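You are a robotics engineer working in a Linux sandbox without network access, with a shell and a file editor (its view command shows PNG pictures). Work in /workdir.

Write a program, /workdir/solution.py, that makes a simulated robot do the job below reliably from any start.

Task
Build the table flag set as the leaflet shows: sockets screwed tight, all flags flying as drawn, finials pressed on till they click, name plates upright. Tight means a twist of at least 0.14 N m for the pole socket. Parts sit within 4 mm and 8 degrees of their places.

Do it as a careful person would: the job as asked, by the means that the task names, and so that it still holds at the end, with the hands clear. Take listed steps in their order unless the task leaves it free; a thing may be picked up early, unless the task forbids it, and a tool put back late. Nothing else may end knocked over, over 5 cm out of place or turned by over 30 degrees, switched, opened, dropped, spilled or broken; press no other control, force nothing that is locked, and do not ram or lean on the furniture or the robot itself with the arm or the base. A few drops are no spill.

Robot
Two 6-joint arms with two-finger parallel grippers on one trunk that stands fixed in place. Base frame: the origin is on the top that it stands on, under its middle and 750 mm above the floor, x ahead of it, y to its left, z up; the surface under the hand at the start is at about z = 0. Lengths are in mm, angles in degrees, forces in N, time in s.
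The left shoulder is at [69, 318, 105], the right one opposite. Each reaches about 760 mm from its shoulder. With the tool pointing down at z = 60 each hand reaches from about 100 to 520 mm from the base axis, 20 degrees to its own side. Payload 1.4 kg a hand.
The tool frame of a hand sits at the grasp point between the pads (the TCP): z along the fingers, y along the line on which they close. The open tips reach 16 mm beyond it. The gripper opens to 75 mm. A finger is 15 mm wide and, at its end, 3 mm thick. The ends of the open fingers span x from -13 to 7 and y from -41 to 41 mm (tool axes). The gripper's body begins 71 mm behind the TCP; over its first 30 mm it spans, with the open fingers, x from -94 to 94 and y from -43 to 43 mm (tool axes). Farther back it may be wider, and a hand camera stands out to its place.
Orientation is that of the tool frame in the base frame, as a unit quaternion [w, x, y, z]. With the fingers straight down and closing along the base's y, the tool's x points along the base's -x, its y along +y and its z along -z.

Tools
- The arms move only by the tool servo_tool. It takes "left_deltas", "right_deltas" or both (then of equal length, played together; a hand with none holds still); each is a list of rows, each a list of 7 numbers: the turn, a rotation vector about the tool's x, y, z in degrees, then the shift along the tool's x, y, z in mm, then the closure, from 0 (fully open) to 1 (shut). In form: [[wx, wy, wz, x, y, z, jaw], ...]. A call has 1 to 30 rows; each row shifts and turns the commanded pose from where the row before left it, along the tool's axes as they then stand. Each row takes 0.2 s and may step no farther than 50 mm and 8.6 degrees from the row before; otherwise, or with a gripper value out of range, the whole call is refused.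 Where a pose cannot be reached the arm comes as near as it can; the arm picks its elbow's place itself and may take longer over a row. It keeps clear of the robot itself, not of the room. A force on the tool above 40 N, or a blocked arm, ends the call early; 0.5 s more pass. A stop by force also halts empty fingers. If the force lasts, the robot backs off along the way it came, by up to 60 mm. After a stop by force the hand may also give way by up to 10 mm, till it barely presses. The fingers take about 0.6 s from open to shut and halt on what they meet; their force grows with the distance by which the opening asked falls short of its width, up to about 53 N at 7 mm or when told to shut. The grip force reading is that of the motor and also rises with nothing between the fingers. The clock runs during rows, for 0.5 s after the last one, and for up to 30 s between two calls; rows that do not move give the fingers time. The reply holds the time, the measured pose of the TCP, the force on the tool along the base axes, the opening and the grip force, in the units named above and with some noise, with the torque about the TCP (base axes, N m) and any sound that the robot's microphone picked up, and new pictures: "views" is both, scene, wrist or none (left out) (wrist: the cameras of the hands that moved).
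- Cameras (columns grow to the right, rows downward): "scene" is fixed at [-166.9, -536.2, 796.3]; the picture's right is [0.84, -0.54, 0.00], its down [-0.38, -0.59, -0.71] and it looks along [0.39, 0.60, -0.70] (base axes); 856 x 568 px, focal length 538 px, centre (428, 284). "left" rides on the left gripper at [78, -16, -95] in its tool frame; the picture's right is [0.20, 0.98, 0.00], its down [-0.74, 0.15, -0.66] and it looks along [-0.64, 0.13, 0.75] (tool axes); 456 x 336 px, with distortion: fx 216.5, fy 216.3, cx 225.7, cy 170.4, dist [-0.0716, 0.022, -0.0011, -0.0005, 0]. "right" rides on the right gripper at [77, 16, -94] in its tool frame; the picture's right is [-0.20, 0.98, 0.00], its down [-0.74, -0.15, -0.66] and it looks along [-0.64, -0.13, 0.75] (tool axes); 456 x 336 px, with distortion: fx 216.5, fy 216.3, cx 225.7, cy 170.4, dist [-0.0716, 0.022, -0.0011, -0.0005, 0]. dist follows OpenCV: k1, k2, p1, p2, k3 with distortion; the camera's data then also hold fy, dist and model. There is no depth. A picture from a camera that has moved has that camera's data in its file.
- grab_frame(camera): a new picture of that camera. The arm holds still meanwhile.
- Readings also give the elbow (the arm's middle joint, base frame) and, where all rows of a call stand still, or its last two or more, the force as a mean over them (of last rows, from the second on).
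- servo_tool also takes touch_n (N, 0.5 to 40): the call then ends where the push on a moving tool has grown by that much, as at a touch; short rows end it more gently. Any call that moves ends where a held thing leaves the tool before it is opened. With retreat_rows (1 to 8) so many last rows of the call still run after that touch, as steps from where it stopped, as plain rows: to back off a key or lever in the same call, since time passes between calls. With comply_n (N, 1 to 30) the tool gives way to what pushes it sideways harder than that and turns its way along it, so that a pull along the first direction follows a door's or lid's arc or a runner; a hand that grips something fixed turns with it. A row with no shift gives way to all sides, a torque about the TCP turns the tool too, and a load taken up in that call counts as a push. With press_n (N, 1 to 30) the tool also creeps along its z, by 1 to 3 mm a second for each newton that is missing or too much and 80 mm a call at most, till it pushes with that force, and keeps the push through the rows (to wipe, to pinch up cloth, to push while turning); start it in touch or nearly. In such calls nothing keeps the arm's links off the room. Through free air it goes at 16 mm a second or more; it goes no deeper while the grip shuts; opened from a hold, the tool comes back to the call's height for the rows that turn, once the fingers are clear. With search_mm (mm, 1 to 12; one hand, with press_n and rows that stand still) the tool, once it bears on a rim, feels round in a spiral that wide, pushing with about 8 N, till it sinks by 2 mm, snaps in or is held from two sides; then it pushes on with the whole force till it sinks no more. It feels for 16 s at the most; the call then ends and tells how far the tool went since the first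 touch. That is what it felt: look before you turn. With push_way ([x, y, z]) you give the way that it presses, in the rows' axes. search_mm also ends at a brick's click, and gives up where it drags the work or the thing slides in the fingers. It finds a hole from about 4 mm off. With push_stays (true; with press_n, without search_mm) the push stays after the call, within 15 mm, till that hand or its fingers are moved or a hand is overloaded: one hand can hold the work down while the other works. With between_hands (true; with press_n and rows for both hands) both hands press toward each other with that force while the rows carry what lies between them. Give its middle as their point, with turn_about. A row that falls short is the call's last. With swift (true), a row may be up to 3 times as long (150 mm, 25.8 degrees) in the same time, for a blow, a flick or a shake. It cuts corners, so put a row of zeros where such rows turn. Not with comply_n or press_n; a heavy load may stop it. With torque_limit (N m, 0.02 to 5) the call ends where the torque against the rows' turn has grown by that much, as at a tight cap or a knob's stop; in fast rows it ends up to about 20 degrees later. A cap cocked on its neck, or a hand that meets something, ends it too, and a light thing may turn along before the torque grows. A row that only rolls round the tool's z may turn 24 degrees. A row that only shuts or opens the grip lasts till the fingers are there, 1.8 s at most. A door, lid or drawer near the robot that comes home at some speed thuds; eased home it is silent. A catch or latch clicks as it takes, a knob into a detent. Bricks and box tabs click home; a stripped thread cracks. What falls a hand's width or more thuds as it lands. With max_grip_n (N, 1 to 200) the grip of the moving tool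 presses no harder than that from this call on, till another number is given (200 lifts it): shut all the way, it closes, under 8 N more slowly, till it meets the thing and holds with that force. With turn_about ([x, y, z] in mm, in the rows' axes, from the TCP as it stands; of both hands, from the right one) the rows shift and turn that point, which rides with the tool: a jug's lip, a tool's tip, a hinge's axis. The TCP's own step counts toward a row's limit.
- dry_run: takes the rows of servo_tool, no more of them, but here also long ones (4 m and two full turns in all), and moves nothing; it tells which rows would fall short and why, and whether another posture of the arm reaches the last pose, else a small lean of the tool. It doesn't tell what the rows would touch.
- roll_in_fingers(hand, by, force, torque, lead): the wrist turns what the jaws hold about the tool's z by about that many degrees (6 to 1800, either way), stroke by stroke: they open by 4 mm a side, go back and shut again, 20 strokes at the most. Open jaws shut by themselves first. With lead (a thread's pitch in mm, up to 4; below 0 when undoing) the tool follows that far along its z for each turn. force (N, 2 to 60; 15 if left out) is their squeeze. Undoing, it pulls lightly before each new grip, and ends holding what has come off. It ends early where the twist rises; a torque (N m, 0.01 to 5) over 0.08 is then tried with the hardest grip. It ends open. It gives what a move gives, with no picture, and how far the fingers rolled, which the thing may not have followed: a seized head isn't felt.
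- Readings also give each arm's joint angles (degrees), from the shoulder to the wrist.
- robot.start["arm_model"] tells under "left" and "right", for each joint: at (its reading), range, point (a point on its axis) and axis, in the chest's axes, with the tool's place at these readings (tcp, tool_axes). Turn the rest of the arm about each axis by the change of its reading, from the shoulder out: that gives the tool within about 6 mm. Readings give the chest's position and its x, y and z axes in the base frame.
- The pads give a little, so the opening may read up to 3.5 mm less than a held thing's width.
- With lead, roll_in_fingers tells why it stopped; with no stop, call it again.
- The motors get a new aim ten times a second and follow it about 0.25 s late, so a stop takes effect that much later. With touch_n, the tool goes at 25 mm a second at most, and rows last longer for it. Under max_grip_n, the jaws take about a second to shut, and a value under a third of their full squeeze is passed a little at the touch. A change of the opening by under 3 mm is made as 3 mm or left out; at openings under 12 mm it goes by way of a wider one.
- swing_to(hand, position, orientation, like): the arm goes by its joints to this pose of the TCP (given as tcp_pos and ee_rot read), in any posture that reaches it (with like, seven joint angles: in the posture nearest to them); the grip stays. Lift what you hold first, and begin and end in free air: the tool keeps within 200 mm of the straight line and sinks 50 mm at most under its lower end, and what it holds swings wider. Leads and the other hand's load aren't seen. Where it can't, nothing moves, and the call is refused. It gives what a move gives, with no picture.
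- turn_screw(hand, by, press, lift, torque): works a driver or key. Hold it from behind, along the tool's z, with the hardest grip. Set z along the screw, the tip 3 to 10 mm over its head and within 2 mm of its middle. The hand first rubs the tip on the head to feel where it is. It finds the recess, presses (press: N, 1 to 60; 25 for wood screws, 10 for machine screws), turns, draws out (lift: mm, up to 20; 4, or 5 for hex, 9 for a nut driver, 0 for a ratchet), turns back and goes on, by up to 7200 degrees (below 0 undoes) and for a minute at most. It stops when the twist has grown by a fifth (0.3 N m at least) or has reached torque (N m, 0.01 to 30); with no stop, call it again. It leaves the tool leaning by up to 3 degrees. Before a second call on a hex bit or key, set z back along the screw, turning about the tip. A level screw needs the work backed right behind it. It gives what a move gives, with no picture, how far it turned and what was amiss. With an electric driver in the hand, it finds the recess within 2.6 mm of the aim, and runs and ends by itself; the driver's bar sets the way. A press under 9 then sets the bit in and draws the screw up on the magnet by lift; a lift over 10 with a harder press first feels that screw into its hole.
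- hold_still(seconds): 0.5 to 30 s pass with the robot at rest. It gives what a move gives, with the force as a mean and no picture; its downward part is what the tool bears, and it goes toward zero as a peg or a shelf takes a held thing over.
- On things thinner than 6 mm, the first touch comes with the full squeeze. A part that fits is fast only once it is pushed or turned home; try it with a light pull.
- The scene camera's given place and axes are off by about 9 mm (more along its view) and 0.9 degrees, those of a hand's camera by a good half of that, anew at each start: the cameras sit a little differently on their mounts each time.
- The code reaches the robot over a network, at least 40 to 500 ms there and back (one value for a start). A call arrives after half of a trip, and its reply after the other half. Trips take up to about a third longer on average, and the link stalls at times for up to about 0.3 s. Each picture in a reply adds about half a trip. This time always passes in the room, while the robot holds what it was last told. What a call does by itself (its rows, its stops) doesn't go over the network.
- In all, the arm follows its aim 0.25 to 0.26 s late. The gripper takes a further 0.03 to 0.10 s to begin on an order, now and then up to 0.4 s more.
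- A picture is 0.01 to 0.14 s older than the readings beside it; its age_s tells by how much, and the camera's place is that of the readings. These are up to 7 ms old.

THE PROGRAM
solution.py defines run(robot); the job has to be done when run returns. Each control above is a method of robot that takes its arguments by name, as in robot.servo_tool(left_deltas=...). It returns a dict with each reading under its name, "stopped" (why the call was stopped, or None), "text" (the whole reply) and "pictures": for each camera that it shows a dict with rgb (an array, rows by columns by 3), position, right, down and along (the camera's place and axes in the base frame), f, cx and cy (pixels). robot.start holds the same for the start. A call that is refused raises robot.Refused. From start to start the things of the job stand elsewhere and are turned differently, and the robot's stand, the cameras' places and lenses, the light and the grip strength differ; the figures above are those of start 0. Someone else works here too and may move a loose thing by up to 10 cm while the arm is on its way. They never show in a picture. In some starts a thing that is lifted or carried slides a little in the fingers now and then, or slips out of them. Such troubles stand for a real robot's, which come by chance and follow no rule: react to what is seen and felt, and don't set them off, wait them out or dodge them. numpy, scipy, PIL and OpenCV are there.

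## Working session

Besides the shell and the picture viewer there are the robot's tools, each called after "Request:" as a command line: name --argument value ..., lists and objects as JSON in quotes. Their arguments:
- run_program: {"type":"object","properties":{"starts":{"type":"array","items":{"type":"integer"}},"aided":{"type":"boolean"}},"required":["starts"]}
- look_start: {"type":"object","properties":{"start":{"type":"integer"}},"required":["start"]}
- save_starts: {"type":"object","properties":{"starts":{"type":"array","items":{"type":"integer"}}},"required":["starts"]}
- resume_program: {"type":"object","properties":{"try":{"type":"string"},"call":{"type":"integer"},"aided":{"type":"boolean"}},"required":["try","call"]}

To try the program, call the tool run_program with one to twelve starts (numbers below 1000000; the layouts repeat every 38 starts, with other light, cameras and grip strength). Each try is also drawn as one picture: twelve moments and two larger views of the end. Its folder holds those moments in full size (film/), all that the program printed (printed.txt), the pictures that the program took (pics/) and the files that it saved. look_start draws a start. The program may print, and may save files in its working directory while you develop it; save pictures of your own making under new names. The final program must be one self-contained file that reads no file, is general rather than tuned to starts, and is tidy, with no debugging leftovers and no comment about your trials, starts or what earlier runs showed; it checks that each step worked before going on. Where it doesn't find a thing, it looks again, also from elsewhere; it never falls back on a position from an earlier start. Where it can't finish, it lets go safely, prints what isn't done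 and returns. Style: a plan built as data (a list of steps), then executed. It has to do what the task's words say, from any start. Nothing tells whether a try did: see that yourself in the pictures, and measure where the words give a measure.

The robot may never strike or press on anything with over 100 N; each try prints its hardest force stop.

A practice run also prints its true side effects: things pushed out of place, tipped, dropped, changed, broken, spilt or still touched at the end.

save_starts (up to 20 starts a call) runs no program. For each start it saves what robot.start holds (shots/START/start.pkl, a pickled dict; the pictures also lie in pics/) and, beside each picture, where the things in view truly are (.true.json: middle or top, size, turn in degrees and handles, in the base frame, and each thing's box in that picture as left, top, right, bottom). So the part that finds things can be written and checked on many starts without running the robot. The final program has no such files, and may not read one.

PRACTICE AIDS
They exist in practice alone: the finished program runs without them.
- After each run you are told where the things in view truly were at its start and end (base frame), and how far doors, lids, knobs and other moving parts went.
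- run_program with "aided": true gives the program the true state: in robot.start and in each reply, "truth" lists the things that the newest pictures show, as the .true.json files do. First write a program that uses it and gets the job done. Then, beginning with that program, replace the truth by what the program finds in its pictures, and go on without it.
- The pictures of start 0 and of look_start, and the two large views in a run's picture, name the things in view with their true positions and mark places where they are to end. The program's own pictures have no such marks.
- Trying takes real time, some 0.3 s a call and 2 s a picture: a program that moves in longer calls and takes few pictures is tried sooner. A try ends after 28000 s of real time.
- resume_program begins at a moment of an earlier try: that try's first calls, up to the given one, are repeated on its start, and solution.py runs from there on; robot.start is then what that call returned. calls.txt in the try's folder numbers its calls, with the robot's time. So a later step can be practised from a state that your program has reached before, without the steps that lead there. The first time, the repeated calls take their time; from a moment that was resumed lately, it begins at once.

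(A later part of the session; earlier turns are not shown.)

```bash
cd /workdir && python sm.py 046 2>&1 | tail -80
```

```text
046_start101  [0 loorou0] [63@134 finpar0] [70@189 pulapaanyflathaarestutog0] [70@189 scrChisoctig0] [180@524 scroffsoctig0] !193 the left arm was stopped: the pose is out of its reach
  [194@554 scrGersoctig0] [311@885 scroffsoctig1] [463@1326 staChipolsoc0] [501@1408 staoffpolsoc0] [544@1504 staGerpolsoc0] [588@1618 flyGerfla0] [643@1775 flyofffla0] [694@1920 flyChifla0] [743@2049 preChifin0] slid [782@2148 preofffin0] [816@2226 preGerfin0] [866@2345 staChiplaslo0] [944@2532 staGerplaslo0] [981@2619 chethaallflastiflyasdra0] !1000 the left arm was stopped: stopped in row 14 (left hand): the held thin
  [1000@2673 chethaallflastiflyasdra1] [1000@2673 end] | ['the flag set is built', 'end clock 2830.8 cpu 208 calls 1061']
046_start102  [0 loorou0] [63@159 finpar0] [84@276 pulapaanyflathaarestutog0] [84@276 scrChisoctig0] [189@577 scroffsoctig0] [295@920 scrGersoctig0] !309 the left arm was stopped: stopped in row 5 (left hand): the held thing !311 the socket is not between the fingers
  [311@960 scrGersoctig1] [473@1439 staChipolsoc0] [516@1548 staoffpolsoc0] [559@1660 staGerpolsoc0] [599@1763 flyGerfla0] !606 the German flag has moved (0.06 0.34)
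  [607@1788 flyofffla0] [656@1924 flyChifla0] !670 the right arm was stopped: stopped in row 7 (right hand): the held thi HEARD !671 the Chinese flag is not between the fingers
  [671@1968 flyGerfla1] [776@2299 flyChifla1] !795 the right arm was stopped: stopped in row 7 (right hand): the held thi !796 the Chinese flag is not between the fingers
  [796@2358 flyChifla2] [864@2558 preChifin0] [898@2655 preofffin0] [972@2862 preGerfin0] !1048 the finial doesn't click
  [1049@3065 preGerfin1] [1072@3132 staChiplaslo0] slid slid [1117@3262 staGerplaslo0] [1163@3384 chethaallflastiflyasdra0] [1163@3384 end] | ['the flag set is built', 'end clock 3517.6 cpu 207 calls 1207']
046_start103  [0 loorou0] [63@133 finpar0] [63@133 pulapaanyflathaarestutog0] [72@182 scrChisoctig0] [166@457 scroffsoctig0] [282@779 scrGersoctig0] [410@1128 staChipolsoc0] [457@1231 staoffpolsoc0] [498@1328 staGerpolsoc0] [544@1434 flyGerfla0] [580@1521 flyofffla0] [629@1649 flyChifla0] [697@1827 preChifin0] [729@1906 preofffin0] [762@1982 preGerfin0] [795@2058 staChiplaslo0] slid slid [842@2184 staGerplaslo0] [890@2301 chethaallflastiflyasdra0] [890@2301 end] | ['the flag set is built', 'end clock 2347.2 cpu 151 calls 907']
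046_start104  [0 loorou0] [66@149 finpar0] [69@190 pulapaanyflathaarestutog0] [69@190 scrChisoctig0] [213@607 scroffsoctig0] [335@954 scrGersoctig0] [453@1292 staChipolsoc0] [499@1396 staoffpolsoc0] !517 the fingers missed the pole and shut to 13 mm
  [518@1452 staGerpolsoc0] [559@1547 staoffpolsoc1] [603@1654 flyGerfla0] slid [643@1757 flyofffla0] ? [697@1908 flyChifla0] [756@2079 preChifin0] [803@2195 preofffin0] [841@2291 preGerfin0] [913@2461 staChiplaslo0] [959@2576 staGerplaslo0] [1001@2683 chethaallflastiflyasdra0] [1001@2683 end] | ['the flag set is built', 'end clock 2736.7 cpu 184 calls 1018']
046_start112  [0 loorou0] [63@173 finpar0] [75@252 pulapaanyflathaarestutog0] !107 the fingers missed the Chinese flag and shut to 17 mm
  [108@367 pulapaanyflathaarestutog1] slid [108@367 end] | ['the flag set is built', 'end clock 1422.5 cpu 103 calls 323']
046_start56  [0 loorou0] [63@138 finpar0] [63@138 pulapaanyflathaarestutog0] !140 the left arm can't bear down in that posture
  [141@408 pulapaanyflathaarestutog1] ? !245 no camera gets to see the place
  [245@762 pulapaanyflathaarestutog2] !261 no camera gets to see the place
  [261@818 pulapaanyflathaarestutog3] !280 no camera gets to see the place
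  [280@884 pulapaanyflathaarestutog4] !295 no camera gets to see the place
  [295@937 pulapaanyflathaarestutog5] ? !340 the German flag doesn't show clearly
  [295@937 end] | ['end clock 1094.5 cpu 192 calls 341']
046_start60  [0 loorou0] [63@150 finpar0] [80@244 pulapaanyflathaarestutog0] slid !135 the right arm was stopped: stopped in row 2 (right hand): the held thi
  [136@402 pulapaanyflathaarestutog1] !143 the right arm finds no free way !151 the right arm finds no free way
  [151@439 pulapaanyflathaarestutog2] !152 the right arm was stopped: stopped in row 4 (right hand): the held thi
  [153@442 pulapaanyflathaarestutog3] slid !292 the left arm was stopped: stopped in row 1 (right hand): the held thin
  [302@1175 pulapaanyflathaarestutog4] [323@1243 scrChisoctig0] [410@1535 scroffsoctig0] [524@1883 scrGersoctig0] [659@2292 staChipolsoc0] [703@2402 staoffpolsoc0] [747@2514 staGerpolsoc0] [789@2619 flyGerfla0] [843@2772 flyofffla0] [882@2876 flyChifla0] [940@3044 preChifin0] [972@3127 preofffin0] [1003@3211 preGerfin0] !1081 the finial doesn't find its seat
  [1083@3414 preGerfin1] [1101@3462 staChiplaslo0] [1146@3580 staGerplaslo0] [1188@3683 chethaallflastiflyasdra0] [1188@3683 end] | ['the flag set is built', 'end clock 3915.8 cpu 266 calls 1266']
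046_start69  [0 loorou0] [63@142 finpar0] [63@142 pulapaanyflathaarestutog0] [63@142 scrChisoctig0] !103 the left arm was stopped: stopped in row 10 (left hand): the held thin !104 the socket is not between the fingers
  [104@277 scroffsoctig0] ? [224@655 scrGersoctig0] [331@983 scrChisoctig1] !396 the socket has moved (0.04 0.19)
  [396@1170 scrChisoctig2] ? [529@1563 staChipolsoc0] [571@1662 staoffpolsoc0] [617@1774 staGerpolsoc0] [662@1882 flyGerfla0] [705@2001 flyofffla0] !718 the right arm was stopped: stopped in row 7 (right hand): the held thi slid [719@2036 flyofffla1] !724 the office flag is not between the fingers
  [724@2050 flyChifla0] [779@2214 flyofffla2] ? [912@2613 preChifin0] ? [984@2811 preofffin0] [1021@2903 preGerfin0] [1109@3130 staChiplaslo0] ? slid slid [1186@3320 staGerplaslo0] [1230@3431 chethaallflastiflyasdra0] [1230@3431 end] | ['the flag set is built', 'end clock 3494.0 cpu 234 calls 1250']
046_start74  [0 loorou0] [63@135 finpar0] [107@348 pulapaanyflathaarestutog0] !228 the fingers missed the office flag and shut to 14 mm
  [229@818 pulapaanyflathaarestutog1] slid [404@1544 scrChisoctig0] [510@1862 scroffsoctig0] slid [712@2411 scrGersoctig0] [846@2775 staChipolsoc0] [921@2938 staoffpolsoc0] [966@3039 staGerpolsoc0] [1012@3149 flyGerfla0] slid [1092@3344 flyofffla0] [1169@3564 flyChifla0] slid [1204@3651 preChifin0] [1238@3735 preofffin0] [1300@3882 preGerfin0] [1333@3960 staChiplaslo0] [1373@4049 staGerplaslo0] [1414@4141 chethaallflastiflyasdra0] [1414@4141 end] | ['the flag set is built', 'end clock 4190.0 cpu 334 calls 1432']
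046_start94  [0 loorou0] [63@156 finpar0] [67@198 pulapaanyflathaarestutog0] !146 the left arm can't bear down in that posture
  [147@474 pulapaanyflathaarestutog1] ? !188 no camera gets to see the place
  [188@618 pulapaanyflathaarestutog2] ? !301 not every office flag is to be seen
  [301@1163 pulapaanyflathaarestutog3] ? !420 not every office flag is to be seen
  [420@1672 abo] | ['end clock 1672.3 cpu 392 calls 420']
046_start96  [0 loorou0] [63@131 finpar0] [69@181 pulapaanyflathaarestutog0] [69@181 scrChisoctig0] [192@528 scroffsoctig0] [307@847 scrGersoctig0] [416@1147 staChipolsoc0] [459@1240 staoffpolsoc0] [499@1332 staGerpolsoc0] [551@1443 flyGerfla0] !575 the right arm can't reach that far
  [577@1520 flyGerfla1] [619@1636 flyofffla0] [657@1732 flyChifla0] [690@1816 preChifin0] [726@1903 preofffin0] [756@1975 preGerfin0] slid [792@2065 staChiplaslo0] slid [837@2182 staGerplaslo0] [923@2387 chethaallflastiflyasdra0] [923@2387 end] | ['the flag set is built', 'end clock 2504.1 cpu 181 calls 968']
046_start98  [0 loorou0] [63@165 finpar0] [75@243 pulapaanyflathaarestutog0] slid !98 the right arm was stopped: stopped in row 8 (right hand): the held thi !99 the Chinese flag is not between the fingers
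  [99@315 pulapaanyflathaarestutog1] !106 no camera gets to see the place
  [106@334 pulapaanyflathaarestutog2] !110 no camera gets to see the place
  [110@347 pulapaanyflathaarestutog3] !114 no camera gets to see the place
  [114@358 abo] | ['end clock 357.9 cpu 65 calls 114']
```

```bash
cd /workdir && python verify.py 046 2>&1 | tail -40; wc -l src/*
```

```text
046_start101 flags [0, 2, -3] OK
046_start102 flags [3, -1, -2] OK
046_start103 flags [2, 2, 0] OK
046_start104 flags [-1, 3, -3] OK
046_start112 flags [86, 86, 11] ['socket0 missing', 'socket1 missing', 'socket2 missing', 'g pole0 missing', 'g pole1 missing']
046_start56 flags [41, -152, 112] ['socket0 missing', 'socket1 missing', 'socket2 missing', 'g pole0 missing', 'g pole1 missing']
046_start60 flags [-1, 2, 3] OK
046_start69 flags [4, -1, -2] OK
046_start74 flags [0, -1, 3] OK
046_start94 flags [41, -58, -61] ['socket0 missing', 'socket1 missing', 'socket2 missing', 'g pole0 missing', 'g pole1 missing']
046_start96 flags [1, 2, -2] OK
046_start98 flags [7, 46, -106] ['socket0 missing', 'socket1 missing', 'socket2 missing', 'g pole0 missing', 'g pole1 missing']
   157 src/a_geometry.py
   160 src/b_shapes.py
    30 src/c_colours.py
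   269 src/d_vision.py
   177 src/e_calibration.py
   241 src/f_arm.py
   109 src/g_planning.py
    52 src/h_parts.py
   273 src/h_search.py
   220 src/i_cell.py
   154 src/j_moves.py
    78 src/k_stock.py
   578 src/l_handling.py
   190 src/m_fitting.py
   105 src/n_sockets.py
   214 src/o_poles.py
   139 src/p_flags.py
   127 src/p_knots.py
    60 src/q_finials.py
   131 src/r_plates.py
   100 src/s_plan.py
  3564 total
```

```bash
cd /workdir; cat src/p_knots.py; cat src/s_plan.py
```

```text
# ---------------------------------------------------------------- flags that are stuck together

TUG_GRIPS = (Grips(FLAGS[0], 1.2, 32, 20, lambda *_: 0, (20, 33, 47, 61, 75), (14, 22, 30, 38, 46), (0, 180), np.arange(-180, 180, 15), (8,)),
             Grips(FLAGS[0], 14.6, 40, 20, lambda *_: 0, [0], range(12, 50, 6), (0, 180), (-20, -10, 0, 10, 20, 160, 170, 180, 190, 200), (8,), rolls=True))
TUG_TOOLS = np.concatenate([grips.tools for grips in TUG_GRIPS])
CLOTH_SPOTS = np.column_stack(grid(np.linspace(7, 91, 29), [0], np.linspace(2, 58, 19)))
TUGS = (6, 12, 17, 21, *[24] * 25)  # newtons, each kept up for as many seconds
RECOIL = 100.0  # how far each hand may spring back as the flags part


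def sleeve_gaps(poses, other):
    """How far the spots of a flag's cloth, at these poses, are from the sleeve of another, and the other's from its sleeve."""
    relative = inverse(other.pose) @ poses
    return np.array([FLAGS[0].solids[0].distance(carry(T, CLOTH_SPOTS)) for T in (relative, inverse(relative))])


def stuck_to(flag, flags, depth=2.5):
    return [other for other in flags if other is not flag and sleeve_gaps(flag.pose, other).min() < -depth]


def junction(flag, other):
    """Where two flags are stuck together, as a frame whose y is square to the cloth that sticks in a sleeve."""
    gaps, poses = sleeve_gaps(flag.pose, other), np.array([flag.pose, other.pose])
    inside = gaps < max(gaps.min(), 0) + 1
    return pose(poses[inside.sum(1).argmax(), :3, :3], carry(poses, CLOTH_SPOTS)[inside].mean(0))


def pull_costs(flag, grasps, joint, ways, knot):
    """What it costs to draw a flag each way by each grasp: the pads are best in line with the joint, with room to slip, and on no other flag."""
    pads, ways = carry(grasps, [(-2, 0, 8)])[:, 0], (ways @ flag.pose[:3, :3])[:, None]
    ahead, slipped = pads - (inverse(flag.pose) @ joint)[:3, 3], pads + ways * np.arange(0, 25, 3)[:, None, None, None]
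    on_sleeve = pads[:, X] < 10
    spare = (np.where(on_sleeve, np.abs(slipped[..., X]) < 4, slipped[..., X] < 88) & (np.abs(slipped[..., Z] - 30) < 25)).mean(0)
    fingers = carry(flag.pose @ grasps, SHUT_FINGERS[:, :3] + np.multiply.outer(on_sleeve, np.sign(SHUT_FINGERS[:, :3]) * (0, 7, 0)))
    free = np.all([other.distance(fingers.reshape(-1, 3)).reshape(len(grasps), -1) > SHUT_FINGERS[:, 3] + 3 for other in knot if other is not flag], (0, 2))
    return (length(np.cross(ahead, ways)) / 7 + 6 * ramp((ahead * ways).sum(-1), 20, -10) + 8 * (1 - spare) + 8 * ways[..., Y] ** 2
            + 2.5 * (1 + (grasps[:, :3, Z] * ways).sum(-1)) + np.where(free, 0, np.inf))


def tug_costs(flag, other, knot, grasps=TUG_TOOLS):
    """The ways, in its own frame, to draw a flag off another that is held by one of the grasps, and what each costs with each grip."""
    joint = junction(flag, other)
    ways = (joint @ turn(Y, np.arange(0, 360, 6)))[:, :3, X]
    stuck = sleeve_gaps(pose(position=ways[:, None] * np.arange(100, -1, -4)[:, None]) @ flag.pose, other).min((0, -1)) < 3
    holding = np.minimum(pull_costs(other, grasps, joint, -ways, knot).min(1), 40) - 0.5 * stuck.argmax(1)
    return ways @ flag.pose[:3, :3], pull_costs(flag, TUG_TOOLS, joint, ways, knot) + holding[:, None]


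def tug_errand(flag, costs):
    return Errand(flag, [grips.priced(own) for grips, own in zip(TUG_GRIPS, np.split(costs, [len(TUG_GRIPS[0].tools)]))], 0, any_grip)


def tug(cell, taker, way):
    """Has the hands draw their flags apart, not hard but for long, as cloth only creeps out of a sleeve; tells whether they parted."""
    ways, apart = {cell.other(taker): -way, taker: way}, 0
    starts = {hand: hand.tool for hand in ways}

    def bear(force):
        for hand, way in ways.items():
            push(hand, force, shift(*way * apart / 2) @ starts[hand], way, max_grip_n=200)

    for force in TUGS:
        bear(force)
        reply = cell.robot.hold_still(seconds=force)
        for hand in ways:
            hand.take_readings(reply)
        gain = sum((hand.tool - starts[hand])[:3, 3] @ way for hand, way in ways.items()) - apart
        print(f"    tug {force} apart {apart + gain:.1f}", *(f"| {offset(hand.tool, starts[hand])} {hand.force} {hand.width}" for hand in ways))
        parted = gain > RECOIL / 3 and all(map(gripping, ways))
        if parted or not all(map(gripping, ways)):
            break
        apart += gain
    for share in () if parted else (0.6, 0.3, 0):
        bear(share * force)
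    return parted


def pull_apart(cell, knot):
    """Lifts flags that are stuck together, gets a firm grip on two of them, one for each hand, and tells whether it drew them apart."""
    lying, links = {flag: copy.copy(flag) for flag in knot}, {flag: stuck_to(flag, knot) for flag in knot}

    def plan(flag, other, *grasps):
        return tug_costs(lying[flag], lying[other], lying.values(), *grasps)

    def carries(arm, flags):
        arm.riders = {flag: inverse(lying[arm.held].pose) @ lying[flag].pose for flag in flags if flag is not arm.held}

    pair = min(((flag, other) for flag in knot for other in links[flag]), key=lambda pair: plan(*pair)[1].min())
    first = easiest(cell, [Errand(flag, FLAG_GRIPS[:3], 40, any_grip) for flag in knot])
    taker = fetch(cell, first.thing.kind, lambda *_: first, None).arm
    holder, (one, two) = cell.other(taker), sorted(pair, key=lambda flag: flag is first.thing)
    carries(taker, knot)
    meet(cell, taker, tug_errand(one, plan(one, two)[1].min(0)))
    carries(holder, knot)
    hand_over(cell, taker)
    way, costs = min(zip(*plan(two, one, holder.grasp[None])), key=lambda choice: choice[1].min())
    print("    tug way", two.kind.name, way, costs.min())
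    meet(cell, holder, tug_errand(two, costs), RECOIL * way)
    parted = False
    try:
        parted = tug(cell, taker, two.pose[:3, :3] @ way)
    finally:
        for arm, far in ((holder, two), (taker, one)):
            carries(arm, [flag for flag in links[arm.held] if flag is not far] if parted else knot)
            push(arm, 0)
        cell.busy = None
        if not parted:
            hand_over(cell, taker if gripping(holder) else holder)
    return parted


def untangle_flags(cell):
    flags, parted = cell.all(*FLAGS), False
    for count in range(6):
        for arm in cell.arms:
            if arm.held is not None and not (parted and arm.riders):
                put_away(cell, arm)
        for flag in flags:
            if not any(arm.held for arm in cell.arms) and (count or cell.troubles or stuck_to(flag, flags, -3)):
                locate(cell, flag)
        knot = [flag for flag in flags if stuck_to(flag, flags)]
        if not knot:
            return
        parted = pull_apart(cell, knot)
    raise Trouble("the flags don't come apart")


# ---------------------------------------------------------------- the plan

@dataclass(eq=False)
class Step:
    """One piece of the job, and the kind of part and the place that it is about.

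    Stages come in the leaflet's order; within a stage, the order is free."""
    stage: int
    text: str
    action: callable
    kind: Kind = None
    place: int = None
    done: bool = False
    troubles: int = 0


def make_plan():
    places = list(enumerate(("China", "office", "Germany")))
    return [Step(0, "look round", survey),
            Step(1, "find the parts", take_stock),
            Step(2, "pull apart any flags that are stuck together", untangle_flags),
            *(Step(3, f"screw the {name} socket tight", fit_socket, SOCKET, k) for k, name in places),
            *(Step(4, f"stand the {name} pole in its socket", place_pole, POLE, k) for k, name in places),
            *(Step(5, f"fly the {name} flag", fit_flag, FLAGS[k], k) for k, name in places[::-1]),
            *(Step(6, f"press on the {name} finial", press_finial, FINIAL, k) for k, name in places),
            *(Step(7, f"stand the {kind.name} in its slot", stand_plate, kind, k) for k, kind in enumerate(PLATES)),
            Step(8, "check that all flags still fly as drawn", check_flags)]


MOST_TROUBLES = 6


def attempt(robot, text, action, *arguments):
    """Does something, and tells whether it worked."""
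    try:
        action(*arguments)
        return True
    except (Trouble, robot.Refused, ArithmeticError, LookupError, ValueError) as trouble:
        print(f"{text}: {trouble}")
        return False


def back_off(cell, arm):
    """Takes a hand out of its work, the way it came, and sees what it still holds."""
    tight = cell.space(arm).clearance(arm.joints)[0] < 8
    if arm.held is not None and gripping(arm):
        if tight:
            arm.glide(shift(z=np.clip(arm.arrived[2, 3] - arm.tool[2, 3], 12, 100)) @ arm.tool, 4)
    elif tight:
        if arm.held is None and arm.opening == 0 and arm.width > 3:
            let_go(arm)
        withdraw(arm, 30)
    if arm.held is not None:
        check_grip(arm)


def recover(cell, afresh):
    """Gets ready for another try after trouble; to begin afresh, the hands put down what they hold."""
    cell.busy, cell.zones = None, []
    for arm in cell.arms:
        attempt(cell.robot, "back off", back_off, cell, arm)
    for thing in list(cell.lost):
        seats = [place for place, part in cell.mounted.items() if part is thing]
        attempt(cell.robot, f"find the {thing.kind.name}", *((check_seat, cell, *seats[0]) if seats else (find_again, cell, thing)))
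    cell.lost.clear()
    for arm in cell.arms:
        if arm.held is not None and afresh(arm.held):
            attempt(cell.robot, "put the part down", put_away, cell, arm)


def open_steps(cell, steps):
    """The steps still to do, the next one first. A part that has left its seat opens its step again."""
    held = [arm.held.kind for arm in cell.arms if arm.held]
    return sorted((step for step in steps if not step.done or step.kind and (step.kind, step.place) not in cell.mounted),
                  key=lambda step: (step.stage, step.kind not in held, step.troubles))


def carry_out(cell, steps):
    while (step := next(iter(open_steps(cell, steps)), None)) and step.troubles < MOST_TROUBLES:
        cell.troubles = step.troubles
        step.done = attempt(cell.robot, step.text, step.action, cell, *[step.place] * bool(step.kind))
        if not step.done:
            step.troubles += 1
            recover(cell, lambda part: step.troubles % 2 == 0 and part.kind in (SOCKET, FINIAL, *FLAGS))


def clear_hands(cell):
    recover(cell, lambda part: True)
    for arm in cell.arms:
        attempt(cell.robot, "park", cell.park, arm)


def run(robot):
    cell, steps = Cell(robot), make_plan()
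    carry_out(cell, steps)
    clear_hands(cell)
    left = [step.text for step in open_steps(cell, steps)]
    print("not done: " + "; ".join(left) if left else "the flag set is built")
```

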